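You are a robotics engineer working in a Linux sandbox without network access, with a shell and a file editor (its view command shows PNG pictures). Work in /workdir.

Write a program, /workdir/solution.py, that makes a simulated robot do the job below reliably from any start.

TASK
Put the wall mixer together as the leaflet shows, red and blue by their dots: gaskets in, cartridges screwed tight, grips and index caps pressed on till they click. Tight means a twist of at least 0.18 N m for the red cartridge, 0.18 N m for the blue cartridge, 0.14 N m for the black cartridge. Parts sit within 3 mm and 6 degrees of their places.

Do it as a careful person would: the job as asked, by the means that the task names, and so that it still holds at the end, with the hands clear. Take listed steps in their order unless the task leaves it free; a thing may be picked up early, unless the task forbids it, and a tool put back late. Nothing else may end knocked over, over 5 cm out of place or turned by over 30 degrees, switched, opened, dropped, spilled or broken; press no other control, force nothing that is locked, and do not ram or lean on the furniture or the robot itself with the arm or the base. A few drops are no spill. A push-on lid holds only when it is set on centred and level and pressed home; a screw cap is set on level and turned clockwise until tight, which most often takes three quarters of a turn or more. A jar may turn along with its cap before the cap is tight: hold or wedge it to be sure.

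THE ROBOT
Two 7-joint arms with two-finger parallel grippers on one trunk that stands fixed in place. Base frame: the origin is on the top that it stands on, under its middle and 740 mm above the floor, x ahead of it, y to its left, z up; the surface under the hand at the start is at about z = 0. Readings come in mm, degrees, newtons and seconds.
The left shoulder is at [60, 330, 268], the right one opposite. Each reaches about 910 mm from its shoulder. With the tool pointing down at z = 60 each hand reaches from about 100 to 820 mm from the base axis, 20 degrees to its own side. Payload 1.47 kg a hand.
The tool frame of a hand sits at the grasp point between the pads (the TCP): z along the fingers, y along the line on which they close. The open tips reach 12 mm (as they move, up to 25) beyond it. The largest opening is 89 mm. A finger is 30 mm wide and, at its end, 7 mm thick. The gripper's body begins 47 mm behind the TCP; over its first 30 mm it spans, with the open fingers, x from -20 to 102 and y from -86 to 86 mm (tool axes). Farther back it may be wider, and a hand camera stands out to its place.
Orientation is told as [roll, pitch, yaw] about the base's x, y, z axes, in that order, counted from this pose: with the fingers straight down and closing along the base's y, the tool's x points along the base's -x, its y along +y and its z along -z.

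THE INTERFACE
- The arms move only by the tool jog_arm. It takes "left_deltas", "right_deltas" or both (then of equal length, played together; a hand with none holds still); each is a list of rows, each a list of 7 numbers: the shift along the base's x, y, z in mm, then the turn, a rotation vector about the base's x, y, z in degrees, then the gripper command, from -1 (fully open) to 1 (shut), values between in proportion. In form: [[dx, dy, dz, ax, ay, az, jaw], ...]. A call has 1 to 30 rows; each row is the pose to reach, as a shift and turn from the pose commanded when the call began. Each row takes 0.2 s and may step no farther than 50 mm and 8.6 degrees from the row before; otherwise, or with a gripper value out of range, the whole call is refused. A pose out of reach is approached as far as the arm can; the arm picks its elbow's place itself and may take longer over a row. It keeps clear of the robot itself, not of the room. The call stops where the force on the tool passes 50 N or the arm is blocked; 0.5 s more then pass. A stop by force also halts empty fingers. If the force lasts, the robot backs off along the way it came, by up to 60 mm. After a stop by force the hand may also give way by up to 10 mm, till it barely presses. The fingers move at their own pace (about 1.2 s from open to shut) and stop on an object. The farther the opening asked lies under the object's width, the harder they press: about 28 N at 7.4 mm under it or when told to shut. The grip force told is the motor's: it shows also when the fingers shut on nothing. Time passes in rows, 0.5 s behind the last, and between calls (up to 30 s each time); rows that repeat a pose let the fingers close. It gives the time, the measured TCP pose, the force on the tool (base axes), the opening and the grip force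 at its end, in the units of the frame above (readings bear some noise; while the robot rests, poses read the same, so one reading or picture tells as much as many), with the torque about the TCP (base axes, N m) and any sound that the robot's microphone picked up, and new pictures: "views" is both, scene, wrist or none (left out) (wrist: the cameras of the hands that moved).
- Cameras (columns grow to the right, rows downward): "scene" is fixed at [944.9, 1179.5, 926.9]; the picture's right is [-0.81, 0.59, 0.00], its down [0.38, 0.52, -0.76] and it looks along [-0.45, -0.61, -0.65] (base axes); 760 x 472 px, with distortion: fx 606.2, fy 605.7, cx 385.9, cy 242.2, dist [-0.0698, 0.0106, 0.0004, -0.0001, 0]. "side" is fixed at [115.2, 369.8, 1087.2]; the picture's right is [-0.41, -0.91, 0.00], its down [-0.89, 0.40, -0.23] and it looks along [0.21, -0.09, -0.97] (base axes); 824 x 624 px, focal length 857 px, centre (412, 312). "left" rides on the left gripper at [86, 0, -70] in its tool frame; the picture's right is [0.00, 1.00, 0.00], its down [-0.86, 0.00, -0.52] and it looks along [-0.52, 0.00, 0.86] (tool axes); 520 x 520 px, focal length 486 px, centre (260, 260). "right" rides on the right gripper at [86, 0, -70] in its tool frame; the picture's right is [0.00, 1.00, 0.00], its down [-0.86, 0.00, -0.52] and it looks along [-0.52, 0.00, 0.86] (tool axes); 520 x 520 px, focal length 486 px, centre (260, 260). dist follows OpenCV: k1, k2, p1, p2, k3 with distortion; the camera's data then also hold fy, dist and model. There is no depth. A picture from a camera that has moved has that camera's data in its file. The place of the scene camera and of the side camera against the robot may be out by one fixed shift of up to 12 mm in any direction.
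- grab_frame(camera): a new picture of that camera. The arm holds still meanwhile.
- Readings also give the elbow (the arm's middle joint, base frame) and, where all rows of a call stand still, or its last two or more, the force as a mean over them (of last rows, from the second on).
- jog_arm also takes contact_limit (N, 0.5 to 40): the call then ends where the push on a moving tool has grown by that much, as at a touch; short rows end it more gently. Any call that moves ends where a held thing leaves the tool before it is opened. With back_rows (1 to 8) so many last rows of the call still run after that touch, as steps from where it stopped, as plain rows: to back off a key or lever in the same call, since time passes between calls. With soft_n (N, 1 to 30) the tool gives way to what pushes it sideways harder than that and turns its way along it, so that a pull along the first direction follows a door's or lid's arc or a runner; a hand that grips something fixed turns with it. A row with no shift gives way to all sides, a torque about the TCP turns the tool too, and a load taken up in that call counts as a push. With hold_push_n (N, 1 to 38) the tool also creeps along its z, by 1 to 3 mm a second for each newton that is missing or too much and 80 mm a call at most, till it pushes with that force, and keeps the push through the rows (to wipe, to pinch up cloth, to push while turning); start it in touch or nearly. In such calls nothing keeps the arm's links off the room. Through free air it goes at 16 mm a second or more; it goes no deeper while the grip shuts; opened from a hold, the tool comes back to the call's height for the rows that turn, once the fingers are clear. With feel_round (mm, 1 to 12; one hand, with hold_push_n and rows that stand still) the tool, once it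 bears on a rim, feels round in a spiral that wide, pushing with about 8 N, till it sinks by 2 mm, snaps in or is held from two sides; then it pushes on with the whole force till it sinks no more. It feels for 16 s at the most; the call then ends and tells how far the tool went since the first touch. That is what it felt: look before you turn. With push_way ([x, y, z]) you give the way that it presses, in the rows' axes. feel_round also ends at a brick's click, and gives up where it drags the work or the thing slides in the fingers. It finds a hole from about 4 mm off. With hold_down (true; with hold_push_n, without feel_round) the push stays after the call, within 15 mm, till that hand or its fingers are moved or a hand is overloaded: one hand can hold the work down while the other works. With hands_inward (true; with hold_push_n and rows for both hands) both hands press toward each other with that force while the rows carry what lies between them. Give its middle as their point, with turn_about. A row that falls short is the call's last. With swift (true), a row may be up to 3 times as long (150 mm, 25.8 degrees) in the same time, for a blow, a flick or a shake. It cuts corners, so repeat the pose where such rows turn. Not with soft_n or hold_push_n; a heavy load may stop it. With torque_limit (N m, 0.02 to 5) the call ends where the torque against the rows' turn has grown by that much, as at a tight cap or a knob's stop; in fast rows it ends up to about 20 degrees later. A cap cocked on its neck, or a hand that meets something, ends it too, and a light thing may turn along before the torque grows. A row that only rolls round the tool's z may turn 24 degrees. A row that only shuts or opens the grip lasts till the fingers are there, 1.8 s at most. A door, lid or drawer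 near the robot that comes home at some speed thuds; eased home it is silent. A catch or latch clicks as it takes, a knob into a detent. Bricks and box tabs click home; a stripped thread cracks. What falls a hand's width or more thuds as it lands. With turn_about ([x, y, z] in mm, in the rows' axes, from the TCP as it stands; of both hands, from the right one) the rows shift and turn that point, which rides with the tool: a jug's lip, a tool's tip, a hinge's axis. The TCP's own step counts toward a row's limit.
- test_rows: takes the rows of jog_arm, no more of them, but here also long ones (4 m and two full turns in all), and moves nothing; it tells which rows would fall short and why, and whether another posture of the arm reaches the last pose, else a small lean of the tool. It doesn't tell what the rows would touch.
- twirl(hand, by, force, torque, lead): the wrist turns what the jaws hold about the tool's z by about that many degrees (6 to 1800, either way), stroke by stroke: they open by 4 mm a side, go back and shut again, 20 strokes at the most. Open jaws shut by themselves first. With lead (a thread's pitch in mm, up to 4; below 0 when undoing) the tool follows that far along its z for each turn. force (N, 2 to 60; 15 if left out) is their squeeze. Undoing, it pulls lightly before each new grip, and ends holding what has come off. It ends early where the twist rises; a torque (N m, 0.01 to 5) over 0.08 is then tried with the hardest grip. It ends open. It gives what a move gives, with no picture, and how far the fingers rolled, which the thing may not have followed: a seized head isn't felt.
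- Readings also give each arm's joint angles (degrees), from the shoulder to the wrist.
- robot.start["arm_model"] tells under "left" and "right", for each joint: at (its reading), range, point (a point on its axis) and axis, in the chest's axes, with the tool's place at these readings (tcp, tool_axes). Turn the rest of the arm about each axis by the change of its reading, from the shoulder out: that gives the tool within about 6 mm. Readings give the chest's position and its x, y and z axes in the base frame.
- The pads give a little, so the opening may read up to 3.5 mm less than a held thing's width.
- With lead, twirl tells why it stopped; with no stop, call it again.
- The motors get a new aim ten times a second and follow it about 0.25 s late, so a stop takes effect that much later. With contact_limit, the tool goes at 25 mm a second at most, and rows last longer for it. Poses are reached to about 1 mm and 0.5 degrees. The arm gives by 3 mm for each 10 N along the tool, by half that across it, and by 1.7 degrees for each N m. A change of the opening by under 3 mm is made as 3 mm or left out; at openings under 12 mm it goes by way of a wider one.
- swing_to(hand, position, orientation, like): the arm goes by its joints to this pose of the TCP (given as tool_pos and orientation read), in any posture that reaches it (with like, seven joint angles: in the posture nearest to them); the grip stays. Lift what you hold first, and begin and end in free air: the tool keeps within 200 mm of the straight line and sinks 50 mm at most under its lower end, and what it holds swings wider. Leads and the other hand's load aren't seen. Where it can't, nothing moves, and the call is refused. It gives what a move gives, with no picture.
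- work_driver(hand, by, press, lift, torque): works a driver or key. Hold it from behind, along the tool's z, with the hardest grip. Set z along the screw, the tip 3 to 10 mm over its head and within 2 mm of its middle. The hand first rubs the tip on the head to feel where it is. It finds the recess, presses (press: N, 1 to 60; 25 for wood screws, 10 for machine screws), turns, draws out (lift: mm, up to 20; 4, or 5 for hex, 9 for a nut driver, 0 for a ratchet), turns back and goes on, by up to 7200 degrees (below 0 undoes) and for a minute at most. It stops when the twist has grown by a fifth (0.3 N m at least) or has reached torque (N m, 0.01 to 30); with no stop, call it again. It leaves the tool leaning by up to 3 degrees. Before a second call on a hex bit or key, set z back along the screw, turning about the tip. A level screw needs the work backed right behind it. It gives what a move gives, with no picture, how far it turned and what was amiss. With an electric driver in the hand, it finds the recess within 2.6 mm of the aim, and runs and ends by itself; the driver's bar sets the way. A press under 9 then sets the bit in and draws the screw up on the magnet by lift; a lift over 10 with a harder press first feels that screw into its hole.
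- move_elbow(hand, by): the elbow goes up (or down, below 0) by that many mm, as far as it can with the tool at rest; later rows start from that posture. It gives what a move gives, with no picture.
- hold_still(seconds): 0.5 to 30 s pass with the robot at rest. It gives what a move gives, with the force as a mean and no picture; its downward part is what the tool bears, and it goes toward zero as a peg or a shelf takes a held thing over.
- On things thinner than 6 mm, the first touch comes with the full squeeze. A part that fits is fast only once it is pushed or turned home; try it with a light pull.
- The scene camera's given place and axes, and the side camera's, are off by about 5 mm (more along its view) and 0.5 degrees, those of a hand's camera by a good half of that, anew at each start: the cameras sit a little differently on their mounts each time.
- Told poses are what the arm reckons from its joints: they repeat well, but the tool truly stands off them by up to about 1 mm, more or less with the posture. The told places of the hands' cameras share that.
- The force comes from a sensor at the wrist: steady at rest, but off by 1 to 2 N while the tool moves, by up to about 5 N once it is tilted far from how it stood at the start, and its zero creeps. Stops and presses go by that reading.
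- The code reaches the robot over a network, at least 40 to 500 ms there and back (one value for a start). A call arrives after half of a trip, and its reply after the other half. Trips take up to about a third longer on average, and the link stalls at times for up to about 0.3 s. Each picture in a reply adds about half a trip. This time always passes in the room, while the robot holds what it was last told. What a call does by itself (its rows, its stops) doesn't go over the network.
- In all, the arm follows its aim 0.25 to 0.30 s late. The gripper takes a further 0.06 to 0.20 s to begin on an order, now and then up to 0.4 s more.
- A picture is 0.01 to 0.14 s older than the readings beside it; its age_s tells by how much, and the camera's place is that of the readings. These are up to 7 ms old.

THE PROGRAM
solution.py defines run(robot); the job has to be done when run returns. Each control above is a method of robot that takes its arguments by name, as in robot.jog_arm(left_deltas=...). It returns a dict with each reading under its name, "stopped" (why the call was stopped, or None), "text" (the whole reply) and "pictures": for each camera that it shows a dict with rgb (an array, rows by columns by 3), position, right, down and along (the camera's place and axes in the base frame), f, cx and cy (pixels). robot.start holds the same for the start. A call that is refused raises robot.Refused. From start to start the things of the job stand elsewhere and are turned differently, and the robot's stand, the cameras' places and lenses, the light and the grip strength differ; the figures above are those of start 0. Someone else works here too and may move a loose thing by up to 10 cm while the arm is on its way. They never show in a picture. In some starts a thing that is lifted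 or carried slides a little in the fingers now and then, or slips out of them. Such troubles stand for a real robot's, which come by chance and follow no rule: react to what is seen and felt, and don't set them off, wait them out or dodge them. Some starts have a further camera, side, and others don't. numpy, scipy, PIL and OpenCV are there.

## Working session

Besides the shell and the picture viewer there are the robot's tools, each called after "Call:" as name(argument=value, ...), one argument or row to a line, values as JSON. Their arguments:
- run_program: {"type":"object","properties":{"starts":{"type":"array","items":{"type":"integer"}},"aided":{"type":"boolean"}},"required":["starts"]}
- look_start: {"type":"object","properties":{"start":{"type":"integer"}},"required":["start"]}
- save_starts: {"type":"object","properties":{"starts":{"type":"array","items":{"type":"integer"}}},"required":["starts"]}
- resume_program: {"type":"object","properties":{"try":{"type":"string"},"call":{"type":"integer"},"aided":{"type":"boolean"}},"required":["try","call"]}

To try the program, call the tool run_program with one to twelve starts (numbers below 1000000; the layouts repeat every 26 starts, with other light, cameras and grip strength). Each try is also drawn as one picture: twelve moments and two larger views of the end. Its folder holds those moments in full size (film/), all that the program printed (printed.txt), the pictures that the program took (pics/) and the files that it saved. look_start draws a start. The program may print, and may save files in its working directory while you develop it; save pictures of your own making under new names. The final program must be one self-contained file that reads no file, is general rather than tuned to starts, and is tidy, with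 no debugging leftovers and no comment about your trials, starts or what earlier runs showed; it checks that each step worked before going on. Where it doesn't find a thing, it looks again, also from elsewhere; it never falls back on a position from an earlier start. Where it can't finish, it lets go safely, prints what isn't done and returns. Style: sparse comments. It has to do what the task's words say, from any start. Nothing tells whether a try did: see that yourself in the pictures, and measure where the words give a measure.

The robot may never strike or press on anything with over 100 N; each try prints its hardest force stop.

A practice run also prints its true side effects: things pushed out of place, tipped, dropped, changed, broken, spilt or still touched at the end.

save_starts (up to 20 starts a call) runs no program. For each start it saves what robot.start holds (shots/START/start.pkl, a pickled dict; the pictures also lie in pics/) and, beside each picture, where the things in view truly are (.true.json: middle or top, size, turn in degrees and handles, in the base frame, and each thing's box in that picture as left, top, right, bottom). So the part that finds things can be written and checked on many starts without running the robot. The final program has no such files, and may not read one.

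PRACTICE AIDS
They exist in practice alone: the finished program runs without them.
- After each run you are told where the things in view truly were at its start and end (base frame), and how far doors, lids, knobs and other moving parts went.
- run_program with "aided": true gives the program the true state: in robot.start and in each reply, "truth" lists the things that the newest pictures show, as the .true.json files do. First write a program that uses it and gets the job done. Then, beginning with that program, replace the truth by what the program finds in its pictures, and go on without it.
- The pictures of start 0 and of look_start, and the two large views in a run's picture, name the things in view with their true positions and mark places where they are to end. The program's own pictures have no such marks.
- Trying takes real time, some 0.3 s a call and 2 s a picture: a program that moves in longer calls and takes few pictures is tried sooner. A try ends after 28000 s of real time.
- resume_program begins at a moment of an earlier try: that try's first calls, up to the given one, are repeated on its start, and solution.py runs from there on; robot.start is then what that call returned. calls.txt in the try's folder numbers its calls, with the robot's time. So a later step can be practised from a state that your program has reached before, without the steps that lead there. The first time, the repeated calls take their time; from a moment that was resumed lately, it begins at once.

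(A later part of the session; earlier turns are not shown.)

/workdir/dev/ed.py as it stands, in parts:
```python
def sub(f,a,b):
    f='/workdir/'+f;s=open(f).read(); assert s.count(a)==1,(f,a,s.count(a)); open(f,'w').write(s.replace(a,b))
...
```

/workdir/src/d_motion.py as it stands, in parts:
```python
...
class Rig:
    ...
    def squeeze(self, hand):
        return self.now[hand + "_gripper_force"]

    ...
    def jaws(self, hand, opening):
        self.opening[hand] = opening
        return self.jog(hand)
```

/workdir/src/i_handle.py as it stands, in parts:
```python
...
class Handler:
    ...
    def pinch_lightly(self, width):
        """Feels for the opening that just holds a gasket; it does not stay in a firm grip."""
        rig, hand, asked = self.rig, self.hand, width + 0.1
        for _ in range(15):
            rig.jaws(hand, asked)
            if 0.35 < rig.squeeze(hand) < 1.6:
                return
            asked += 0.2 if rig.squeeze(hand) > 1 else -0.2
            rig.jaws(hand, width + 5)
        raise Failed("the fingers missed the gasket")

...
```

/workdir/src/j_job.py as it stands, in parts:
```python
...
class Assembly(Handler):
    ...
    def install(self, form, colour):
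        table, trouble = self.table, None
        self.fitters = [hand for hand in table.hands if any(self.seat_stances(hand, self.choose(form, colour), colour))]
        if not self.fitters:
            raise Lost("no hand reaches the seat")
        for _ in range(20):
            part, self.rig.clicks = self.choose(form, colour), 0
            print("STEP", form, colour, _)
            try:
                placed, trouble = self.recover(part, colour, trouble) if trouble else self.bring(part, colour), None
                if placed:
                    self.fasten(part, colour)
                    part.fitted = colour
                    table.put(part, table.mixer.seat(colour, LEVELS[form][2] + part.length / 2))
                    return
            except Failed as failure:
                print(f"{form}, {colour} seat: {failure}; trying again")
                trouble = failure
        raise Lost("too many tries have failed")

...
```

```bash
cd /workdir && cat src/f_things.py src/g_look.py src/h_table.py; cat dev/pinch.py; cat build; cat dev/show
```

```text
# The leaflet and the block

SLOPE = turn(X, 60.5)
HOLES, PEGS = grid([-60, 0, 60], [29], [6]), grid([-35, 35], [-26], [18])


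def border(half_x, half_y):
    along = np.linspace(-0.9, 0.9, 8)
    return np.vstack([grid(half_x * along, [-half_y, half_y], [0]), grid([-half_x, half_x], half_y * along, [0])])


def fit_flat(pictures, surface, pattern, guesses, steps):
    """Places a thing so that the surface shows at the inner points of pattern(step) and not at the outer ones."""
    poses = guesses
    for step in steps:
        inner, outer = [points @ turn(Z, poses[:, 2]).transpose(0, 2, 1) + (poses * [1, 1, 0])[:, None] for points in pattern(step)]
        scores = sum(picture.read(picture.classes[..., surface], inner, 0.4).mean(1) - 0.4
                     - picture.read(picture.classes[..., surface], outer).mean(1) for picture in pictures)
        best = poses[np.argmax(scores)]
        poses = best + grid(*[np.linspace(-1, 1, 7)] * 3) * step * [1, 1, 70 / norm(pattern(0)[1][:, :2]).max()]
    return Place(*best) if scores.max() > 0.12 else None


def find_leaflet(pictures, mixer):
    def pattern(step):
        inner = np.vstack([border(210 - step, 152 - step), border(120, 90)])
        return [points @ SLOPE.T + [0, -21, 132] for points in (inner, border(210 + step, 152 + step))]

    around = grid(np.arange(-240, 241, 30), np.arange(150, 421, 30), np.arange(-40, 41, 8))
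    guesses = np.c_[mixer.at(around)[:, :2], mixer.yaw + around[:, 2]]
    return fit_flat(pictures, BRIGHT, pattern, guesses, (30, 15, 6, 3))


def leaflet_solids(place):
    return [box(place.at([0, -21, 132]), place.R @ SLOPE, [420, 304, 6], 12),
            box(place.at([0, 45, 90]), place.R, [420, 100, 180], 12), box(place.p, place.R, [420, 193, 8], 4)]


def find_block(pictures):
    def pattern(step):
        holes = (HOLES + 15 * Z)[:, None]
        inner = [border(89 - step, 24 - step) + [0, 29, 21], border(89 - step, 22 - step) + [0, -31, 6],
                 *(holes + (10 + step) * ring(10))]
        outer = [border(93 + step, 57 + step) + 10 * Z, *(holes + max(10 - step, 2) * ring(10))]
        return np.vstack(inner), np.vstack(outer)

    spots = np.vstack([picture.spots(WOOD, 110, 15, 0.12)[:2] for picture in pictures]) * [1, 1, 0]
    guesses = (spots[:, None] + grid(*[np.arange(-48, 49, 12)] * 2, np.arange(0, 360, 10))).reshape(-1, 3)
    return fit_flat(pictures, WOOD, pattern, guesses, (8, 6, 3, 1.5, 1.5)) if len(spots) else None


def block_solids(place):
    return [box(place.at([0, 0, 3]), place.R, [180, 108, 6], 1.5), box(place.at([0, 29, 10.5]), place.R, [180, 50, 21], 1.5),
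            *(cylinder(place.at(peg * [1, 1, 0]), Z, 14, 22, 1) for peg in PEGS)]

# Looking round

class Eyes:
    """Aims the hand cameras and keeps what is known of their mounts."""

    def __init__(self, rig):
        self.rig, self.mount = rig, {hand: np.zeros(6) for hand in HANDS}
        p, R = rig.pose(HANDS[0])
        place, axes = Picture(rig.now["pictures"][HANDS[0]]).told
        self.place, self.along = (place - p) @ R, axes[:, 2] @ R

    def snap(self, camera):
        data = self.rig.robot.grab_frame(camera=camera)["pictures"][camera]
        return picture_of(self.rig, camera, data, self.mount.get(camera, np.zeros(6)))

    def in_sight(self, stance, point, skip):
        line = np.linspace(point, stance.p + stance.R @ self.place, 14)[2:-4]
        (centres,), radii, link = self.rig.arms[stance.hand].balls(stance.q[None], BODY_BALLS)
        columns = [np.c_[b[:, :3] + arm.shoulder, b[:, 3]] for arm in self.rig.arms.values() for b in LINK_BALLS[:2]]
        balls = np.vstack([np.c_[centres, radii][link < 6], *columns])
        return (ball_gap(line[None], np.full(len(line), 15), balls[None, :, :3], balls[:, 3])[0] > 0
                and self.rig.space.distance(line, skip).min() > 0)

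    def look(self, hands, point, distance, tilt=0, yaw=None, skip=()):
        """Takes a picture of the point from about this distance, tilt and side."""
        rig = self.rig
        options = grid(np.arange(0, 360, 20), [-30, -15, 0, 15, 31, 45, 60], distance * np.array([1, 1.3]))
        R = pointing(options[:, 0], options[:, 1])
        P = point - R @ self.place - R @ self.along * options[:, 2:]
        cost = 0.5 * np.abs(options[:, 1] - tilt) + 40 * (options[:, 2] / distance - 1)
        if yaw is not None:
            cost = cost + 0.5 * np.abs(wrap(options[:, 0] - yaw))
        for hand in hands:
            stances = (s for s in rig.postures(hand, P, R, cost, padded(rig.shape(hand), 12)) if self.in_sight(s, point, skip))
            if rig.go_first(stances):
                return self.snap(hand)
        return None


ROUND = np.array([[-330, -130], [-330, 110], [-110, 170], [110, 170], [310, 110], [310, -130], [100, -150], [-100, -150]])
SEARCH = sorted(grid(np.arange(-625, 626, 250), [-330, -110, 110, 380]), key=norm)
SPOTS = grid(np.arange(-450, 451, 30), np.arange(-300, 241, 30), [0])


class Table:
    """What is known of the things on the table."""

    def __init__(self, rig, parts):
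        self.rig, self.eyes, self.parts = rig, Eyes(rig), parts
        self.hands, self.mixer_for, self.bare = HANDS, {}, 0
        self.mixer = self.block = None

    def explore(self):
        """Finds the mixer and the leaflet from high above, then calibrates the camera and finds the parts."""
        rig = self.rig
        scene = picture_of(rig, "scene", rig.now["pictures"]["scene"]).without()
        rim, middle = scene.table_points(), scene.on_level(scene.middle, 0)
        rig.fence_in(rim)
        for hand in HANDS:
            rig.jog(hand, at_height(rig.aim[hand][0], 420))
        rig.space.floor = 280
        self.share_out(middle, [middle + 350 * Z])
        for point in middle + np.vstack([30 * X, -170 * ring(6), 340 * ring(8)]):
            picture = self.eyes.look(self.hands[:1], point, 520, 31)
            self.mixer = picture and find_mixer(picture.without())
            if self.mixer:
                break
        else:
            raise Failed("the mixer is nowhere to be seen")
        rig.fence_in(rim, self.mixer)
        rig.space.solids["mixer"] = self.mixer.solids()
        self.share_out(self.mixer.p, self.mixer.at(grid([-450, -225, 0, 225, 450], [-200, 100], [350])))
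        pictures = []
        for scale in (1, 0.6, 1.3):
            pictures += self.sweep(scale * ROUND)
            leaflet = find_leaflet(self.cleared(pictures), self.mixer)
            if leaflet:
                break
        else:
            raise Failed("the leaflet's stand is not found, so the arms cannot keep clear of it")
        rig.space.solids["leaflet"], rig.space.floor = leaflet_solids(leaflet), 70
        self.calibrate(self.hands[0])
        self.take_stock([picture.remount(self.eyes.mount[self.hands[0]]) for picture in pictures])
        known = np.array([self.mixer.p] + [part.centre for part in self.parts if part.centre is not None])
        spots = np.vstack([picture.spots(BLACK, 70, 24, 0.25) for picture in self.cleared(pictures)])
        rig.space.solids["clutter"] = [cylinder(at_height(p, 0), Z, 65, 50, 8) for p in spots if norm(known - p).min() > 130]
        rig.space.floor = 0
        for part in self.parts:
            if part.centre is None:
                with contextlib.suppress(Lost):
                    self.seek(part)

    def share_out(self, work, busy):
        """Makes the arm nearer to the work the main one and finds both a place to rest."""
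        rig = self.rig
        self.hands = sorted(HANDS, key=lambda hand: norm(rig.arms[hand].shoulder - work))
        rig.rest.clear()
        for hand in reversed(self.hands):
            rig.choose_rest(hand, np.vstack([busy, rig.arms[opposite(hand)].shoulder + 200 * Z]))

    def sweep(self, spots):
        pictures = [self.eyes.look(self.hands[:1], self.mixer.at([x, y, 0]), 520, 31) for x, y in spots]
        return [picture for picture in pictures if picture]

    def calibrate(self, hand):
        """Finds how this hand's camera sits, and where the mixer stands as this arm reckons."""
        if hand in self.mixer_for:
            return
        pictures = []
        for offset in (0, 45):
            for x, distance, yaw in ((-95, 210, 0), (-95, 210, 90), (0, 330, 90), (95, 210, 90), (95, 210, 180), (0, 330, 270)):
                picture = self.eyes.look([hand], self.mixer.at([x, -20, PLATE_TOP]), distance + 2 * offset, 0,
                                         self.mixer.yaw + yaw + offset, ["mixer"])
                pictures += [picture] if picture else []
            mount, mixer, marks = calibrate(pictures, self.mixer, 1 if self.mixer_for else 50)
            if marks >= 8:
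                break
        if not self.mixer_for:
            if marks < 8:
                raise Failed("too few of the plate's marks show to calibrate the camera")
            self.mixer, self.rig.space.solids["mixer"] = mixer, mixer.solids()
        self.eyes.mount[hand], self.mixer_for[hand] = mount, mixer

    def cleared(self, pictures, showing=None):
        """The pictures without the known things, save those to be left showing: else the block and the loose parts."""
        showing = showing or ["block", "clutter"] + [part for part in self.parts if not part.fitted]
        return [picture.without(self.rig.space.but(showing)) for picture in pictures]

    def singled_out(self, picture, part, also=(), point=None):
        """The picture without the things that may hide the part or be mistaken for it, save those right under the point."""
        under = [p for p in self.parts if p.fitted and point is not None and norm((p.centre - point)[:2]) < 25]
        solids = self.rig.space.but([part, *under, "mixer", "block", "leaflet", "clutter", "feet"])
        body = self.mixer.solids()[1:] if point is None or point[2] < 70 else []
        dots = [cylinder(dot, Z, 10, 0, 0) for dot in self.mixer.at(DOTS) if part.form == "cap"]
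        return picture.without([*solids, *body, *dots, *also], cluttered=True)

    def place_block(self, pictures):
        block = find_block(self.cleared(pictures))
        if block and (not self.block or norm(block.p - self.block.p) > 25):
            self.block, self.rig.space.solids["block"] = block, block_solids(block)

    def take_stock(self, pictures):
        self.place_block(pictures)
        pictures, seen = self.cleared(pictures), []
        around = self.mixer.at(SPOTS)[:, None] + np.vstack([20 * ring(4), 55 * ring(10)])
        self.bare = np.max([picture.read(picture.table(), around) for picture in pictures], 0).mean(1) > 0.9
        kinds = {part.name: part for part in self.parts}
        claims = [(sighting, name) for name, part in kinds.items() for sighting in part.sightings(pictures, self.block)]
        for sighting, name in sorted(claims, key=lambda claim: -claim[0].score):
            part = next((p for p in self.parts if p.name == name and p not in seen), None)
            if part and sighting.score > 0.2 and all(norm(sighting.centre - p.centre) > p.radius + 8 for p in seen):
                self.put(part, sighting.centre, sighting.axis)
                self.read_band(part, pictures)
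                seen.append(part)

    def read_band(self, part, pictures):
        """Notes which of the two banded grips is the red one."""
        redness = sum(part.band_redness(picture) for picture in pictures)
        for grip in (p for p in self.parts if p.form == part.form == "grip" and abs(redness) > 2):
            grip.redness = redness if grip is part else -redness

    def put(self, part, centre, axis=Z, trust=SEEN):
        part.centre, part.axis, part.trust = centre, axis, trust
        self.rig.space.solids[part] = part.solids()

    def level(self, point):
        """Height of what a part rests on at this point."""
        if self.block and self.block.covers(point, [90, 54]):
            return 21.0 if (point - self.block.p) @ self.block.R[:, 1] > 4 else 6.0
        return PLATE_TOP * self.mixer.covers(point, [139, 62.5])

    def strays(self, picture, part):
        """Places where something unknown looks like this part in any pose, the likeliest first."""
        rim = [box(self.mixer.at([139 * x, 62.5 * y, 7.5]), self.mixer.R, [278 * y * y, 125 * x * x, 15], 0) for x, y, _ in ring(4)]
        (bare,), view = self.cleared([picture], [part]), self.singled_out(picture, part, rim if part.form == "sleeve" else ())
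        tries = [(spot, TUMBLED, 14, 0) for surface in (None, part.surface) for spot in part.spots(bare, surface)[:5]]
        tiles = [*self.mixer.at(grid([-120, -60, 0, 60, 120], [-38, 38], [0]))]
        tiles += [*self.block.at(grid([-60, 0, 60], [-28, 28], [0]))] if self.block else []
        tries += [(at_height(tile, self.level(tile) + 10), RESTING, 32, self.level(tile)) for tile in tiles
                  if np.abs(view.project(tile) - view.middle).max() < 270]
        found = sorted((part.match(view, *attempt) for attempt in tries), key=lambda s: -s.score)
        return [s.centre for s in found if s.score > 0.24][:4]

    def confirm(self, part, picture):
        """Tells whether a close picture shows the part in its place, and refines that place if the view is steep enough."""
        level, reach = part.centre[2] - part.depth_below(part.axis), 3 if part.trust == EXAMINED else 8
        for view, least in ((*self.cleared([picture], [part, "block"]), 0.5), (self.singled_out(picture, part, (), part.centre), 0.2)):
            first = part.match(view, part.centre, [part.axis], reach, level)
            fitted = part.fit_resting([view], first, level)
            if first.score * fitted.score > least and norm(fitted.centre - part.centre) < 1.5 * reach:
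                if unit(picture.p - part.centre)[2] > 0.57:
                    self.put(part, fitted.centre, fitted.axis, part.trust)
                self.read_band(part, [view])
                return True
        return False

    def examine(self, part, point):
        """Looks closely from several sides, and tells whether the part is at this point."""
        def views(point, yaws, tilt):
            hands = sorted(self.hands, key=lambda hand: norm(self.rig.arms[hand].shoulder - point) > 750)
            self.calibrate(hands[0])
            pictures = [self.eyes.look(hands[:1], point, 200, tilt, yaw, [part, "block"]) for yaw in yaws]
            return [view for view in (self.singled_out(p, part, (), point) for p in pictures if p) if part.shows(view, point)]

        pictures = views(point, self.mixer.yaw + np.array([90, 210, 330]), 0)
        sighting = pictures and part.make_out(pictures, point)
        print("   EXAMINE", part.name, point.round(), sighting)
        if not pictures or sighting.score < 0.22:
            return False
        if part.form in BORES and abs(sighting.axis[2]) < 0.8:
            pictures += views(sighting.centre, heading(sighting.axis) + np.array([0, 180]), -15)
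        sighting = sighting._replace(axis=part.right_end_up(pictures, sighting.centre, sighting.axis))
        self.put(part, *part.settle(pictures, sighting, self.level(sighting.centre))[1:], EXAMINED)
        self.read_band(part, pictures)
        return True

    def seek(self, part):
        """Finds out how a part lies: looks where it is thought to be, then round that place, then all over the table."""
        near, tried = part.centre, []
        if near is not None and self.examine(part, near):
            return
        self.rig.space.solids.pop(part, None)
        looks = [(at_height(near, 10), 380, 15, yaw) for yaw in (None, 0, 120, 240)] if near is not None else []
        looks += [(self.mixer.at([x, 0, 0]), 330, 0, self.mixer.yaw + yaw) for x in (-90, 90) for yaw in (90, 270)]
        looks += [(self.mixer.at([x, y, 0]), 460, 20, self.mixer.yaw + 90) for x, y in SEARCH]
        for point, distance, tilt, yaw in looks:
            picture = self.eyes.look(self.hands, point, distance, tilt, yaw, ["mixer", "block"])
            if picture and self.level(point) not in (0, PLATE_TOP):
                self.place_block([picture])
            for spot in self.strays(picture, part) if picture else ():
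                if all(norm(spot - other) > 15 for other in tried):
                    tried.append(spot)
                    if self.examine(part, spot):
                        return
        raise Lost(f"the {part.name} is nowhere to be seen")

    def free_spots(self, part, hand, fitter):
        """Bare places on the table where the hand can leave a part for the fitter to take from above, the handiest first."""
        space, spots = self.rig.space, self.mixer.at(SPOTS)
        stretch = [np.abs(norm((spots - self.rig.arms[h].shoulder)[:, :2]) - 440) for h in (hand, fitter)]
        room = np.minimum(space.gaps(spots + 90 * Z, 0, [part]), space.distance(spots + 5 * Z, [part]))
        cost = (norm(spots - self.mixer.p) + norm(spots - part.centre)) / 30 + sum(stretch) / 20 - np.minimum(room, 100) / 2
        chosen = []
        for i in np.argsort(cost + 100 * (stretch[1] > 200)):
            if room[i] > 45 and self.bare[i] and stretch[0][i] < 260 and all(norm(spots[i] - p) > 80 for p in chosen):
                chosen.append(spots[i])
        return np.array(chosen[:8]).reshape(-1, 3)
import sys,re,glob
for d in sys.argv[1:]:
    L=open(d+'/printed.txt').read().split('\n');step=''
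    for i,l in enumerate(L):
        if l.startswith('STEP'): step=l[5:]
        if 'PLAN' in l and step.startswith('gasket'):
            seq=[];j=i+1;after=[];res=[]
            while j<len(L) and not L[j].startswith('STEP') and 'let_go' not in L[j]:
                m=re.search(r' w ([\d.]+) ([\d.-]+) (\{)?',L[j])
                if m and not m[3] and float(m[1])<34 and not after: seq.append(f'{m[1]}/{m[2]}')
                elif m and seq and float(m[1])<34: after.append(m[2])
                if 'check_hold true' in L[j]: res.append(re.search(r'off \[(.*)\]',L[j])[1].split()[-1])
                j+=1
            print(d[5:],step[7:],' '.join(seq[-6:]),'->',' '.join(after[:4]),'| dz',*res)
#!/bin/bash
cd /workdir; cat src/*.py "$@" > solution.py; python3 -m py_compile solution.py && wc -l solution.py
#!/bin/bash
# show RUN 'from' 'to'
awk "/$2/{f=1} f&&/$3/{exit} f" /workdir/runs/$1/printed.txt | sed 's/, /,/g; s/^ *//; s/jog_a/j/; s/{.contact_limit.: \([0-9]*\)}/c\1/' | grep -v "^pic" | cut -c1-${4:-260}
```

```bash
cd /workdir && python3 dev/pinch.py runs/032* runs/034* | cut -c1-170
```

```text
032_start1 red 0 32.0/0.3 32.0/0.1 32.0/3.0 32.0/0.5 -> 0.4 0.4 0.5 0.7 | dz 0.1 1.1
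032_start1 blue 0 31.6/0.0 31.6/2.1 31.6/0.3 31.6/0.3 31.6/2.1 31.6/0.5 -> 0.2 0.5 0.3 0.4 | dz -0.6 1.
032_start2 red 0 31.2/0.0 31.2/0.1 31.2/0.1 31.2/0.1 31.2/1.9 31.2/0.5 -> 0.7 0.4 0.1 0.3 | dz 0.3 0.1
032_start2 blue 0 31.7/1.4 -> 0.1 0.2 | dz 60.
032_start2 blue 2 31.7/0.4 -> 0.7 0.5 1.0 1.0 | dz -0.2 0.7
032_start3 red 0 31.9/1.0 -> 0.7 1.1 1.3 1.2 | dz 1.1 1.
032_start3 blue 0 31.3/0.1 31.3/0.0 31.3/2.8 31.3/0.1 31.3/2.4 31.3/0.5 -> 0.2 0.1 0.2 0.2 | dz 0.4 1.
032_start4 red 0 32.0/0.0 32.0/2.4 32.0/0.8 -> 0.8 0.5 0.2 0.3 | dz -0.4 0.8
032_start4 blue 0 32.0/0.1 32.0/2.2 32.0/0.3 32.0/0.1 32.0/1.8 32.0/0.9 -> 0.2 0.6 0.7 0.2 | dz -0.1 1.
032_start5 red 0 31.9/0.6 -> 0.7 0.7 1.5 1.0 | dz 0.3 0.3
032_start5 blue 0 31.9/0.3 31.9/0.1 31.7/2.0 31.7/0.2 31.7/0.7 -> 0.0 0.7 0.3 0.1 | dz -0. 0.7
032_start6 red 0 31.7/2.0 31.7/0.2 31.7/2.0 31.7/0.2 31.7/2.4 31.7/0.6 -> 0.8 0.5 0.2 0.1 | dz 0. 0.2
032_start6 blue 0 32.0/1.4 -> 0.2 0.3 0.6 0.8 | dz -0.6 0.4
034_start10 red 0 31.6/0.5 -> 1.3 0.8 0.6 0.7 | dz 1.4 1.
034_start10 blue 0 31.6/2.7 31.6/0.2 31.6/3.0 31.6/0.0 31.6/2.3 31.6/0.5 -> 0.2 0.1 0.2 0.7 | dz 0.1 0.3
034_start2 red 0 31.7/0.6 -> 0.3 0.0 0.1 0.6 | dz 0.4 0.8
034_start2 blue 0 31.2/0.3 31.2/2.4 31.2/0.0 31.2/2.5 31.2/0.2 31.2/2.5 ->  | dz
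034_start2 blue 2 32.0/0.0 31.2/0.8 -> 0.4 0.3 0.3 0.3 | dz -0.7 -0.1
034_start5 red 0 31.7/1.9 31.7/0.1 31.7/2.3 31.7/0.3 31.2/2.3 31.2/0.5 -> 0.7 0.5 0.1 0.2 | dz -0.1 0.3
034_start5 blue 0 31.7/0.4 -> 0.3 0.3 0.2 0.1 | dz 0.1 0.7
034_start7 red 0 31.7/0.1 31.7/0.0 31.7/0.1 31.3/1.4 -> 1.3 1.6 1.2 1.1 | dz 1.7 0.7
034_start7 blue 0 32.0/0.0 32.0/2.0 32.0/0.5 -> 0.1 0.3 0.4 0.1 | dz -0.3 1.2
034_start8 red 0 32.0/1.7 32.0/0.5 -> 0.7 0.1 0.1 0.1 | dz 0. 0.4
034_start8 blue 0 32.0/0.1 31.6/1.7 31.6/0.1 31.6/0.1 31.6/2.1 31.6/0.6 -> 0.4 0.5 0.6 0.4 | dz 0.6 0.8
034_start9 red 0 31.5/0.0 31.5/0.0 31.2/0.8 -> 0.1 0.0 | dz 60.5
034_start9 red 2 31.9/0.5 -> 0.5 0.2 0.1 0.5 | dz -0.4 -0.7
034_start9 blue 0 31.9/0.0 31.9/1.5 -> 1.1 0.8 0.1 0.0 | dz 2.9 104.8
034_start9 blue 2 31.9/0.1 31.2/0.5 -> 0.5 0.2 0.4 0.9 | dz 1.6
034_start9 blue 3 31.5/0.2 31.5/0.5 -> 0.0 0.1 | dz 60.4
034_start9 blue 5 31.5/0.6 -> 0.8 0.0 | dz 59.8
034_start9 blue 7 31.2/0.0 31.2/0.1 30.8/0.0 31.2/1.7 31.2/0.2 30.8/1.3 -> 0.1 0.0 | dz 60.5
034_start9 blue 9 31.5/1.0 -> 1.1 1.4 1.0 0.8 | dz -0.4 0.9
```

```bash
cd /workdir && cat > /tmp/e.py <<'EOF'
from ed import *
sub('src/i_handle.py','''        rig, hand, asked = self.rig, self.hand, width + 0.1
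        for _ in range(15):
            rig.jaws(hand, asked)
            if 0.35 < rig.squeeze(hand) < 1.6:
                return
            asked += 0.2 if rig.squeeze(hand) > 1 else -0.2
            rig.jaws(hand, width + 5)
''','''        rig, hand, asked, easing = self.rig, self.hand, width + 0.1, False
        for _ in range(12):
            rig.jaws(hand, asked)
            if rig.squeeze(hand) > 1.15:
                easing = True
            elif easing or rig.squeeze(hand) > 0.35:
                return
            asked += 0.2 if easing else -0.2
            rig.jaws(hand, width + 5)
''')
sub('src/j_job.py','for _ in range(20):','for _ in range(28):')
EOF
cat dev/ed.py; PYTHONPATH=dev python3 /tmp/e.py && ./build dev/hook.py
```

```text
def sub(f,a,b):
    f='/workdir/'+f;s=open(f).read(); assert s.count(a)==1,(f,a,s.count(a)); open(f,'w').write(s.replace(a,b))
def cut(f,a,b,new):
    """replaces from the start of a up to the start of b (None: to the end)"""
    f='/workdir/'+f;s=open(f).read(); assert s.count(a)==1,(f,a,s.count(a)); i=s.index(a); j=len(s) if b is None else s.index(b,i+1); open(f,'w').write(s[:i]+new+s[j:])
1876 solution.py
```

Call:
run_program(
  starts=[0,4,11,12,13,14,15,27],
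  aided=true,
)

```text
start 0: the program ran to its end; ended at 1122 s after 355 calls; force stops 1, the hardest at 50 N; side effects: none; picture: runs/038_start0/film.png
truly, at the start (base frame, mm): fibre gasket middle [406.0, 497.0, 20.0], turned -139.0 degrees; chrome sleeve middle [261.0, 297.0, 16.0], turned -178.0 degrees; fibre gasket middle [353.0, 452.0, 20.0], turned -139.0 degrees; chrome sleeve middle [233.0, -25.0, 16.0], turned -16.0 degrees; chrome sleeve middle [109.0, 13.0, 16.0], turned 147.0 degrees; red cartridge middle [511.0, 384.0, 13.0], turned -83.0 degrees; red banded grip middle [54.0, 178.0, 15.0], turned -73.0 degrees; red index cap middle [598.0, 659.0, 5.0], turned -50.0 degrees; blue cartridge middle [712.0, 387.0, 13.0], turned 91.0 degrees; blue banded grip middle [272.0, 60.0, 15.0], turned -170.0 degrees; blue index cap middle [664.0, 550.0, 5.0], turned -54.0 degrees; black cartridge middle [415.0, 433.0, 32.0], turned -105.0 degrees; black diverter grip middle [204.0, 100.0, 14.0], turned 55.0 degrees; wall mixer leaflet middle [520.0, 14.0, 133.0], turned -129.0 degrees; cartridge block middle [397.0, 455.0, 11.0], turned -139.0 degrees
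truly, at the end (base frame, mm): fibre gasket middle [444.0, 303.0, 98.0], turned -173.0 degrees; chrome sleeve middle [444.0, 303.0, 104.0], turned 137.0 degrees; fibre gasket middle [334.0, 193.0, 98.0], turned -154.0 degrees; chrome sleeve middle [390.0, 247.0, 104.0], turned -1.0 degrees; chrome sleeve middle [334.0, 192.0, 104.0], turned 162.0 degrees; red cartridge middle [444.0, 303.0, 112.0], turned 72.0 degrees; red banded grip middle [444.0, 303.0, 142.0], turned 62.0 degrees; red index cap middle [444.0, 303.0, 156.0], turned -36.0 degrees; blue cartridge middle [334.0, 192.0, 112.0], turned -79.0 degrees; blue banded grip middle [334.0, 192.0, 142.0], turned -153.0 degrees; blue index cap middle [334.0, 192.0, 156.0], turned -39.0 degrees; black cartridge middle [389.0, 247.0, 111.0], turned -120.0 degrees; black diverter grip middle [389.0, 247.0, 140.0], turned 70.0 degrees
                                                                                                                                                                                                                                                                                                                                                                                                                                                                                                                                                                                                                                                                                                                                                                                                                                                                                                                                                                                                                                                                                                                                                                                                                                                                                                                                                                                                                                                                                                                                                        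                                                                                                                                                                                                                                                                                                                                                                                                                                                                                                                                                                                                                                                                                                                                                                                                                                                                                                                                                                                                                    
SUMMARY t=1122 cpu=55

start 4: the program ran to its end; ended at 1002 s after 356 calls; force stops 0; side effects: none; picture: runs/038_start4/film.png
truly, at the start (base frame, mm): fibre gasket middle [312.0, 550.0, 20.0], turned -130.0 degrees; chrome sleeve middle [143.0, 145.0, 16.0], turned -170.0 degrees; fibre gasket middle [268.0, 496.0, 20.0], turned -130.0 degrees; chrome sleeve middle [280.0, 79.0, 16.0], turned 15.0 degrees; chrome sleeve middle [35.0, 223.0, 16.0], turned -52.0 degrees; red cartridge middle [446.0, 404.0, 13.0], turned 114.0 degrees; red banded grip middle [148.0, -108.0, 15.0], turned 86.0 degrees; red index cap middle [415.0, 659.0, 5.0], turned 147.0 degrees; blue cartridge middle [553.0, 524.0, 13.0], turned -56.0 degrees; blue banded grip middle [76.0, 53.0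, 15.0], turned -133.0 degrees; blue index cap middle [722.0, 475.0, 5.0], turned -144.0 degrees; black cartridge middle [332.0, 488.0, 32.0], turned -96.0 degrees; black diverter grip middle [300.0, -50.0, 14.0], turned 119.0 degrees; wall mixer leaflet middle [589.0, 124.0, 133.0], turned -144.0 degrees; cartridge block middle [310.0, 506.0, 11.0], turned -130.0 degrees
truly, at the end (base frame, mm): fibre gasket middle [263.0, 192.0, 98.0], turned -144.0 degrees; chrome sleeve middle [318.0, 248.0, 104.0], turned -155.0 degrees; fibre gasket middle [373.0, 303.0, 98.0], turned -143.0 degrees; chrome sleeve middle [374.0, 303.0, 104.0], turned 30.0 degrees; chrome sleeve middle [263.0, 193.0, 104.0], turned 59.0 degrees; red cartridge middle [373.0, 303.0, 112.0], turned -107.0 degrees; red banded grip middle [373.0, 303.0, 142.0], turned 117.0 degrees; red index cap middle [373.0, 303.0, 156.0], turned 57.0 degrees; blue cartridge middle [263.0, 192.0, 112.0], turned 11.0 degrees; blue banded grip middle [263.0, 192.0, 142.0], turned -12.0 degrees; blue index cap middle [263.0, 192.0, 156.0], turned 107.0 degrees; black cartridge middle [318.0, 247.0, 111.0], turned -110.0 degrees; black diverter grip middle [318.0, 247.0, 140.0], turned 163.0 degrees
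                                                                                                                                                                                                                                                                                                                                                                                                                                                                                                                                                                                                                                                                                                                                                                                                                                                                                                                                                                                                                                                                                                                                                                                                                                                                                                                                                                                                                                                                                                                                                                                                                                                                                                                                                                                                                                                                                                                                                                                                                                                                                                                                                                                                                                                                                                                                                                                                                                                                                                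                                                                            
SUMMARY t=1001 cpu=48

start 11: the program ran to its end; ended at 1175 s after 398 calls; force stops 0; side effects: none; picture: runs/038_start11/film.png
truly, at the start (base frame, mm): fibre gasket middle [504.0, 526.0, 20.0], turned -142.0 degrees; chrome sleeve middle [165.0, 254.0, 16.0], turned -105.0 degrees; fibre gasket middle [449.0, 483.0, 20.0], turned -142.0 degrees; chrome sleeve middle [217.0, 352.0, 16.0], turned -80.0 degrees; chrome sleeve middle [67.0, 159.0, 16.0], turned -81.0 degrees; red cartridge middle [614.0, 354.0, 13.0], turned 152.0 degrees; red banded grip middle [173.0, -14.0, 15.0], turned -108.0 degrees; red index cap middle [672.0, 660.0, 5.0], turned 164.0 degrees; blue cartridge middle [564.0, 613.0, 13.0], turned -148.0 degrees; blue banded grip middle [251.0, 126.0, 15.0], turned 98.0 degrees; blue index cap middle [661.0, 554.0, 5.0], turned 2.0 degrees; black cartridge middle [510.0, 461.0, 32.0], turned -108.0 degrees; black diverter grip middle [313.0, -86.0, 14.0], turned -91.0 degrees; cartridge block middle [493.0, 484.0, 11.0], turned -142.0 degrees; wall mixer leaflet middle [590.0, 58.0, 133.0], turned -145.0 degrees
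truly, at the end (base frame, mm): fibre gasket middle [444.0, 303.0, 98.0], turned 172.0 degrees; chrome sleeve middle [389.0, 248.0, 104.0], turned -120.0 degrees; fibre gasket middle [334.0, 193.0, 98.0], turned 156.0 degrees; chrome sleeve middle [445.0, 303.0, 104.0], turned -111.0 degrees; chrome sleeve middle [334.0, 191.0, 104.0], turned -101.0 degrees; red cartridge middle [444.0, 303.0, 112.0], turned -46.0 degrees; red banded grip middle [444.0, 303.0, 142.0], turned -64.0 degrees; red index cap middle [444.0, 303.0, 156.0], turned -150.0 degrees; blue cartridge middle [334.0, 192.0, 112.0], turned -2.0 degrees; blue banded grip middle [334.0, 192.0, 142.0], turned 98.0 degrees; blue index cap middle [334.0, 192.0, 156.0], turned 2.0 degrees; black cartridge middle [389.0, 247.0, 111.0], turned -120.0 degrees; black diverter grip middle [389.0, 247.0, 140.0], turned -20.0 degrees
                                                                                                                                                                                                                                                                                                                                                                                                                                                                                                                                                                                                                                                                                                                                                                                                                                                                                                                                                                                                                                                                                                                                                                                                                                                                                                                                                                                                                                                                                                                                                       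                                                                                                                                                                                                                                                                                                                                                                                                                                                                                                                                                                                                                                                                                                                                                                                                                                                                                                                   
SUMMARY t=1175 cpu=69 [sleeve blue 0 #218] the part slipped out of the fingers | [sleeve blue 4 #272] unconfirmed sleeve

start 12: the program ran to its end; ended at 909 s after 311 calls; force stops 0; side effects: none; picture: runs/038_start12/film.png
truly, at the start (base frame, mm): fibre gasket middle [492.0, 580.0, 20.0], turned -158.0 degrees; chrome sleeve middle [248.0, 349.0, 16.0], turned -34.0 degrees; fibre gasket middle [427.0, 554.0, 20.0], turned -158.0 degrees; chrome sleeve middle [226.0, 179.0, 16.0], turned 3.0 degrees; chrome sleeve middle [193.0, 273.0, 16.0], turned -122.0 degrees; red cartridge middle [590.0, 371.0, 13.0], turned -85.0 degrees; red banded grip middle [138.0, 86.0, 15.0], turned 128.0 degrees; red index cap middle [562.0, 665.0, 5.0], turned -47.0 degrees; blue cartridge middle [536.0, 539.0, 32.0], turned -141.0 degrees; blue banded grip middle [253.0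, 62.0, 15.0], turned -107.0 degrees; blue index cap middle [637.0, 465.0, 5.0], turned -57.0 degrees; black cartridge middle [480.0, 516.0, 32.0], turned -124.0 degrees; black diverter grip middle [209.0, -2.0, 14.0], turned 15.0 degrees; wall mixer leaflet middle [512.0, 40.0, 133.0], turned -145.0 degrees; cartridge block middle [469.0, 543.0, 11.0], turned -158.0 degrees
truly, at the end (base frame, mm): fibre gasket middle [334.0, 192.0, 98.0], turned 126.0 degrees; chrome sleeve middle [444.0, 303.0, 104.0], turned -109.0 degrees; fibre gasket middle [445.0, 303.0, 98.0], turned 124.0 degrees; chrome sleeve middle [333.0, 192.0, 104.0], turned 3.0 degrees; chrome sleeve middle [390.0, 248.0, 104.0], turned -167.0 degrees; red cartridge middle [444.0, 303.0, 112.0], turned 47.0 degrees; red banded grip middle [444.0, 303.0, 142.0], turned 157.0 degrees; red index cap middle [444.0, 303.0, 156.0], turned -123.0 degrees; blue cartridge middle [334.0, 192.0, 112.0], turned 127.0 degrees; blue banded grip middle [334.0, 192.0, 142.0], turned -61.0 degrees; blue index cap middle [334.0, 192.0, 156.0], turned -42.0 degrees; black cartridge middle [389.0, 247.0, 111.0], turned -135.0 degrees; black diverter grip middle [389.0, 247.0, 140.0], turned 45.0 degrees
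                                                                                                                                                                                                                                                                                                                                                                                                                                                                                                                                                                                                                                                                                                                                                                                                                                                                                                                                                                                                                                                                                                                                                                                                                                                                                                                                                                                                                                                                                                                                                                                                                                                                                                                                                                                                                                                                                                                                                                                                                                                                                                                                                                                                                                                                                                                                                                                                                                                                                                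                                                                             
SUMMARY t=909 cpu=35

start 13: the program ran to its end; ended at 1060 s after 394 calls; force stops 0; side effects: none; picture: runs/038_start13/film.png
truly, at the start (base frame, mm): fibre gasket middle [99.0, -123.0, 20.0], turned -64.0 degrees; chrome sleeve middle [182.0, -396.0, 16.0], turned 70.0 degrees; fibre gasket middle [130.0, -186.0, 20.0], turned -64.0 degrees; chrome sleeve middle [77.0, -466.0, 16.0], turned 85.0 degrees; chrome sleeve middle [87.0, -651.0, 16.0], turned 49.0 degrees; red cartridge middle [319.0, -172.0, 13.0], turned 37.0 degrees; red banded grip middle [246.0, -706.0, 15.0], turned 108.0 degrees; red index cap middle [249.0, 4.0, 5.0], turned 113.0 degrees; blue cartridge middle [269.0, -83.0, 13.0], turned 113.0 degrees; blue banded grip middle [194.0, -582.0, 15.0], turned -141.0 degrees; blue index cap middle [452.0, -19.0, 5.0], turned 13.0 degrees; black cartridge middle [184.0, -67.0, 13.0], turned 85.0 degrees; black diverter grip middle [357.0, -576.0, 14.0], turned 157.0 degrees; cartridge block middle [138.0, -144.0, 11.0], turned -64.0 degrees; wall mixer leaflet middle [533.0, -383.0, 133.0], turned -93.0 degrees
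truly, at the end (base frame, mm): chrome sleeve middle [299.0, -272.0, 104.0], turned 56.0 degrees; chrome sleeve middle [300.0, -350.0, 104.0], turned 160.0 degrees; chrome sleeve middle [301.0, -428.0, 104.0], turned 64.0 degrees; red cartridge middle [300.0, -272.0, 112.0], turned 72.0 degrees; red banded grip middle [300.0, -272.0, 142.0], turned -178.0 degrees; red index cap middle [300.0, -272.0, 156.0], turned 24.0 degrees; blue cartridge middle [300.0, -428.0, 112.0], turned -92.0 degrees; blue banded grip middle [300.0, -428.0, 142.0], turned -111.0 degrees; blue index cap middle [300.0, -428.0, 156.0], turned -1.0 degrees; black diverter grip middle [300.0, -350.0, 140.0], turned 157.0 degrees
                                                                                                                                                                                                                                                                                                                                                                                                                                                                                                                                                                                                                                                                                                                                                                                                                                                                                                                                                                                                                                                                                                                                                                                                                                                                                                                                                                                                                                                                                                                                                                                                                                                                                                                                                     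                                                                                                                                                                                                                                                                                                                                                                                                                                                                                                                                                                                                                                                                                                                                                                     
SUMMARY t=1060 cpu=74 [sleeve blue 0 #264] the fingers missed the sleeve

start 14: the program ran to its end; ended at 1461 s after 565 calls; force stops 0; side effects: none; picture: runs/038_start14/film.png
truly, at the start (base frame, mm): fibre gasket middle [528.0, 614.0, 20.0], turned -149.0 degrees; chrome sleeve middle [351.0, 417.0, 16.0], turned -25.0 degrees; fibre gasket middle [468.0, 578.0, 20.0], turned -149.0 degrees; chrome sleeve middle [211.0, 121.0, 16.0], turned 176.0 degrees; chrome sleeve middle [311.0, 29.0, 16.0], turned -110.0 degrees; red cartridge middle [577.0, 307.0, 13.0], turned 163.0 degrees; red banded grip middle [281.0, -70.0, 15.0], turned -4.0 degrees; red index cap middle [768.0, 652.0, 5.0], turned -24.0 degrees; blue cartridge middle [751.0, 418.0, 13.0], turned -41.0 degrees; blue banded grip middle [263.0, 197.0, 15.0], turned 145.0 degrees; blue index cap middle [697.0, 394.0, 5.0], turned 127.0 degrees; black cartridge middle [634.0, 498.0, 13.0], turned -36.0 degrees; black diverter grip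 middle [127.0, 238.0, 14.0], turned 70.0 degrees; wall mixer leaflet middle [641.0, 110.0, 133.0], turned -138.0 degrees; cartridge block middle [511.0, 573.0, 11.0], turned -149.0 degrees
truly, at the end (base frame, mm): fibre gasket middle [369.0, 228.0, 98.0], turned 152.0 degrees; chrome sleeve middle [369.0, 228.0, 104.0], turned 0.0 degrees; fibre gasket middle [479.0, 338.0, 98.0], turned -179.0 degrees; chrome sleeve middle [425.0, 283.0, 104.0], turned -154.0 degrees; chrome sleeve middle [479.0, 338.0, 104.0], turned -35.0 degrees; red cartridge middle [479.0, 338.0, 112.0], turned 87.0 degrees; red banded grip middle [479.0, 338.0, 142.0], turned 56.0 degrees; red index cap middle [479.0, 338.0, 156.0], turned -7.0 degrees; blue cartridge middle [369.0, 228.0, 112.0], turned 127.0 degrees; blue banded grip middle [369.0, 228.0, 142.0], turned 175.0 degrees; blue index cap middle [369.0, 228.0, 156.0], turned 38.0 degrees; black cartridge middle [424.0, 283.0, 111.0], turned 75.0 degrees; black diverter grip middle [424.0, 283.0, 140.0], turned 131.0 degrees
                                                                                                                                                                                                                                                                                                                                                                                                                                                                                                                                                                                                                                                                                                                                                                                                                                                                                                                                                                                                                                                                                                                                                                                                                                                                                                                                                               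                                                                                                                                                                                                                                                                                                                                                                                                                                                                                                                                                                                                                                                                                                                                                                                                                                                                                                                                                                                                                           
SUMMARY t=1461 cpu=137 [cartridge blue 0 #221] the part slipped out of the fingers | [sleeve blue 0 #311] the part slipped out of the fingers | [sleeve blue 3 #359] the part slipped out of the fingers

start 15: the program ran to its end; ended at 1011 s after 371 calls; force stops 0; side effects: none; picture: runs/038_start15/film.png
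truly, at the start (base frame, mm): fibre gasket middle [447.0, 530.0, 20.0], turned -110.0 degrees; chrome sleeve middle [277.0, 276.0, 16.0], turned 30.0 degrees; fibre gasket middle [423.0, 464.0, 20.0], turned -110.0 degrees; chrome sleeve middle [216.0, 395.0, 16.0], turned 17.0 degrees; chrome sleeve middle [105.0, 159.0, 16.0], turned 164.0 degrees; red cartridge middle [531.0, 329.0, 13.0], turned -26.0 degrees; red banded grip middle [190.0, 8.0, 15.0], turned 29.0 degrees; red index cap middle [669.0, 613.0, 5.0], turned -153.0 degrees; blue cartridge middle [714.0, 515.0, 13.0], turned -112.0 degrees; blue banded grip middle [263.0, 72.0, 15.0], turned -151.0 degrees; blue index cap middle [710.0, 423.0, 5.0], turned -149.0 degrees; black cartridge middle [649.0, 365.0, 13.0], turned -122.0 degrees; black diverter grip middle [190.0, 136.0, 14.0], turned 46.0 degrees; wall mixer leaflet middle [532.0, 12.0, 133.0], turned -133.0 degrees; cartridge block middle [459.0, 488.0, 11.0], turned -110.0 degrees
truly, at the end (base frame, mm): fibre gasket middle [444.0, 302.0, 98.0], turned -145.0 degrees; chrome sleeve middle [390.0, 248.0, 104.0], turned 30.0 degrees; fibre gasket middle [334.0, 193.0, 98.0], turned -126.0 degrees; chrome sleeve middle [335.0, 192.0, 104.0], turned -43.0 degrees; chrome sleeve middle [444.0, 302.0, 104.0], turned -167.0 degrees; red cartridge middle [444.0, 303.0, 112.0], turned 70.0 degrees; red banded grip middle [444.0, 303.0, 142.0], turned 74.0 degrees; red index cap middle [444.0, 303.0, 156.0], turned 117.0 degrees; blue cartridge middle [334.0, 192.0, 112.0], turned 56.0 degrees; blue banded grip middle [334.0, 192.0, 142.0], turned -136.0 degrees; blue index cap middle [334.0, 192.0, 156.0], turned 122.0 degrees; black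 cartridge middle [389.0, 247.0, 111.0], turned 105.0 degrees; black diverter grip middle [389.0, 247.0, 140.0], turned 61.0 degrees
                                                                                                                                                                                                                                                                                                                                                                                                                                                                                                                                                                                                                                                                                                                                                                                                                                                                                                                                                                                                                                                                                                                                                                                                                                                                                                                                                                                                                                                                                                                                                                                                                                                                                                                                                                                                                                                                                                                                                                                                                                                                                                                                                                                                                                                                                                                                                           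                                                                                                                                                                                                                 
SUMMARY t=1011 cpu=60

start 27: the program ran to its end; ended at 1113 s after 420 calls; force stops 0; side effects: none; picture: runs/038_start27/film.png
truly, at the start (base frame, mm): fibre gasket middle [212.0, -53.0, 20.0], turned -90.0 degrees; chrome sleeve middle [156.0, -327.0, 16.0], turned 150.0 degrees; fibre gasket middle [212.0, -123.0, 20.0], turned -90.0 degrees; chrome sleeve middle [68.0, -541.0, 16.0], turned 136.0 degrees; chrome sleeve middle [157.0, -530.0, 16.0], turned -60.0 degrees; red cartridge middle [287.0, -194.0, 15.0], turned 93.0 degrees; red banded grip middle [368.0, -763.0, 15.0], turned 140.0 degrees; red index cap middle [131.0, -5.0, 5.0], turned -22.0 degrees; blue cartridge middle [447.0, -158.0, 13.0], turned 11.0 degrees; blue banded grip middle [370.0, -511.0, 15.0], turned 31.0 degrees; blue index cap middle [374.0, -20.0, 5.0], turned -100.0 degrees; black cartridge middle [353.0, -94.0, 13.0], turned -37.0 degrees; black diverter grip middle [249.0, -609.0, 14.0], turned 8.0 degrees; wall mixer leaflet middle [570.0, -426.0, 133.0], turned -84.0 degrees; cartridge block middle [238.0, -88.0, 11.0], turned -90.0 degrees; pipe elbow middle [640.0, 210.0, 24.0], turned 120.0 degrees
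truly, at the end (base frame, mm): fibre gasket middle [303.0, -428.0, 101.0], turned -126.0 degrees; chrome sleeve middle [156.0, -327.0, 16.0], turned 150.0 degrees; fibre gasket middle [300.0, -272.0, 98.0], turned -108.0 degrees; chrome sleeve middle [68.0, -541.0, 16.0], turned 136.0 degrees; chrome sleeve middle [157.0, -530.0, 16.0], turned -60.0 degrees; red cartridge middle [300.0, -272.0, 112.0], turned -63.0 degrees; red banded grip middle [368.0, -763.0, 15.0], turned 140.0 degrees; red index cap middle [131.0, -5.0, 5.0], turned -22.0 degrees; blue cartridge middle [300.0, -428.0, 115.0], turned -109.0 degrees; blue banded grip middle [370.0, -511.0, 15.0], turned 31.0 degrees; blue index cap middle [374.0, -20.0, 5.0], turned -100.0 degrees; black cartridge middle [300.0, -350.0, 111.0], turned 137.0 degrees; black diverter grip middle [249.0, -609.0, 14.0], turned 8.0 degrees
                                                                                                                                                                                                                                                                                                                                                                                                                                                                                                                                                                                                                                                                                                                                                                                                                                                                                                                                                                                                                                                                                                                                                                                                                                                                                                                                                                                                                                                                                                                                                       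   
SUMMARY t=1113 cpu=133 [cartridge blue 2 #238] the blue cartridge is not home | [cartridge blue 4 #253] the blue cartridge is caught on something | [cartridge blue 6 #268] the blue cartridge is caught on something | [cartridge blue 8 #283] the blue cartridge is caught on something | [cartridge blue 10 #298] the blue cartridge is caught on something | [cartridge blue 12 #313] the blue cartridge is caught on something | [cartridge blue 14 #328] the blue cartridge is caught on something | [cartridge blue 16 #343] the blue cartridge is caught on something | [cartridge blue 18 #358] the blue cartridge is caught on something | [cartridge blue 20 #373] the blue cartridge is caught on something | [cartridge blue 22 #388] the blue cartridge is caught on something | [cartridge blue 24 #403] the blue cartridge is caught on something | [cartridge blue 26 #418] the blue cartridge is caught on something | [cartridge blue 27 #419] Stopped: too many tries have failed. Not done: cartridge on the blue s
```

```bash
cd /workdir && grep -n "STEP\|SEATED\|fasten" runs/038_start27/printed.txt | head -20; dev/show 038_start27 'STEP gasket blue 0' 'STEP cartridge red 0' 200; grep "check_hold" runs/038_start27/printed.txt
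```

```text
50:STEP gasket red 0
76:   pic 19 fasten fibre gasket [-0.1 -0.3 98. ] t0;
77:   SEATED 0.72 0.82 [0.1 0.1 0.9]
79:STEP gasket blue 0
101:   pic 23 fasten fibre gasket [  4.7  -0.3 100. ] t10;
102:   SEATED 0.53 0.75 [-1.2 -1.  -3. ]
104:STEP cartridge red 0
131:STEP cartridge red 1
157:STEP cartridge red 2
183:STEP cartridge black 0
209:STEP cartridge black 1
239:STEP cartridge blue 0
268:STEP cartridge blue 1
296:STEP cartridge blue 2
326:STEP cartridge blue 3
328:STEP cartridge blue 4
349:STEP cartridge blue 5
351:STEP cartridge blue 6
372:STEP cartridge blue 7
374:STEP cartridge blue 8
STEP gasket blue 0
#58 100 swing r [211.8,-52.3,110.9] [0,0,-165] q [59,-19,2,157,1,42,46]  dq 2 F [0.5,0.5,-0.4] w 45.9 0.0  
#59 101 j r [212.3,-52.8,110.6] [0,0,-165] F [0.6,0.5,0.2] w 45.9 0.1  
put confirm gasket [211.9 -53.   20. ] [0. 0. 1.] moved 0.0 true fibre gasket off [0.1 0.  0. ] tilt 0
PLAN right fit pitch,bank [0. 0.] tilt 0.0 held [ 0.   0.  20.5] spare 14 cost -1 red 0 cpu 0.6
#61 104 j r [212.4,-52.9,85.7] [0,0,-165] F [0.4,0.1,0.1] w 45.9 0.1 c6 
#62 107 j r [211.8,-53.2,40.4] [0,0,-165] F [0.1,0.7,0.1] w 45.9 0.1 c5 
#63 108 j r [211.8,-53.1,40.4] [0,0,-165] F [0.3,0.6,0.1] w 31.8 0.0  
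#64 109 j r [211.8,-53.1,40.4] [0,0,-165] F [0.2,0.7,0.2] w 36.6 0.0  
#65 110 j r [211.8,-53.1,40.4] [0,0,-165] F [0.2,0.7,0.2] w 31.1 0.9  
#66 111 j r [211.7,-53.0,48.1] [0,0,-165] F [0.3,0.5,0.2] w 31.1 1.1 c15 
#67 114 j r [212.0,-52.6,100.5] [0,0,-165] F [0.4,0.6,0.4] w 31.1 0.9 c15 
#69 121 j r [299.0,-428.2,140.2] [0,0,-180] F [0.5,0.5,0.5] w 31.1 0.9  
#71 123 j r [299.9,-427.9,125.1] [0,0,-180] F [0.3,0.7,0.2] w 31.1 0.7 c4 
#72 125 j r [299.4,-427.4,120.9] [0,0,-180] F [0.4,0.3,0.5] w 31.1 0.8 c3 ['stopped in row 9 (right hand): the force on the tool changed by as much as was asked']
FOOT 99.4
put let_go gasket [ 300.1 -427.3  101.4] [-0.   -0.01  1.  ] moved 393.1 
#73 127 j r [299.3,-427.4,120.8] [0,0,-180] F [0.5,0.4,0.3] w 45.1 0.1  
#74 130 j r [299.4,-427.6,190.9] [0,0,-180] F [0.1,0.3,0.1] w 45.1 0.1 c15 
SEATED 0.53 0.75 [-1.2 -1.  -3. ]
put install gasket [ 300.3 -427.7   98. ] [0. 0. 1.] moved 3.4 
   pic 17 check_hold true fibre gasket off [0.1 0.3 0.4] tilt 0
   pic 18 check_hold true fibre gasket off [-1.2 -0.2  0.6] tilt 0
   pic 21 check_hold true fibre gasket off [-0.3  0.4  0.1] tilt 0
   pic 22 check_hold true fibre gasket off [-0.8 -0.1  0.7] tilt 0
```

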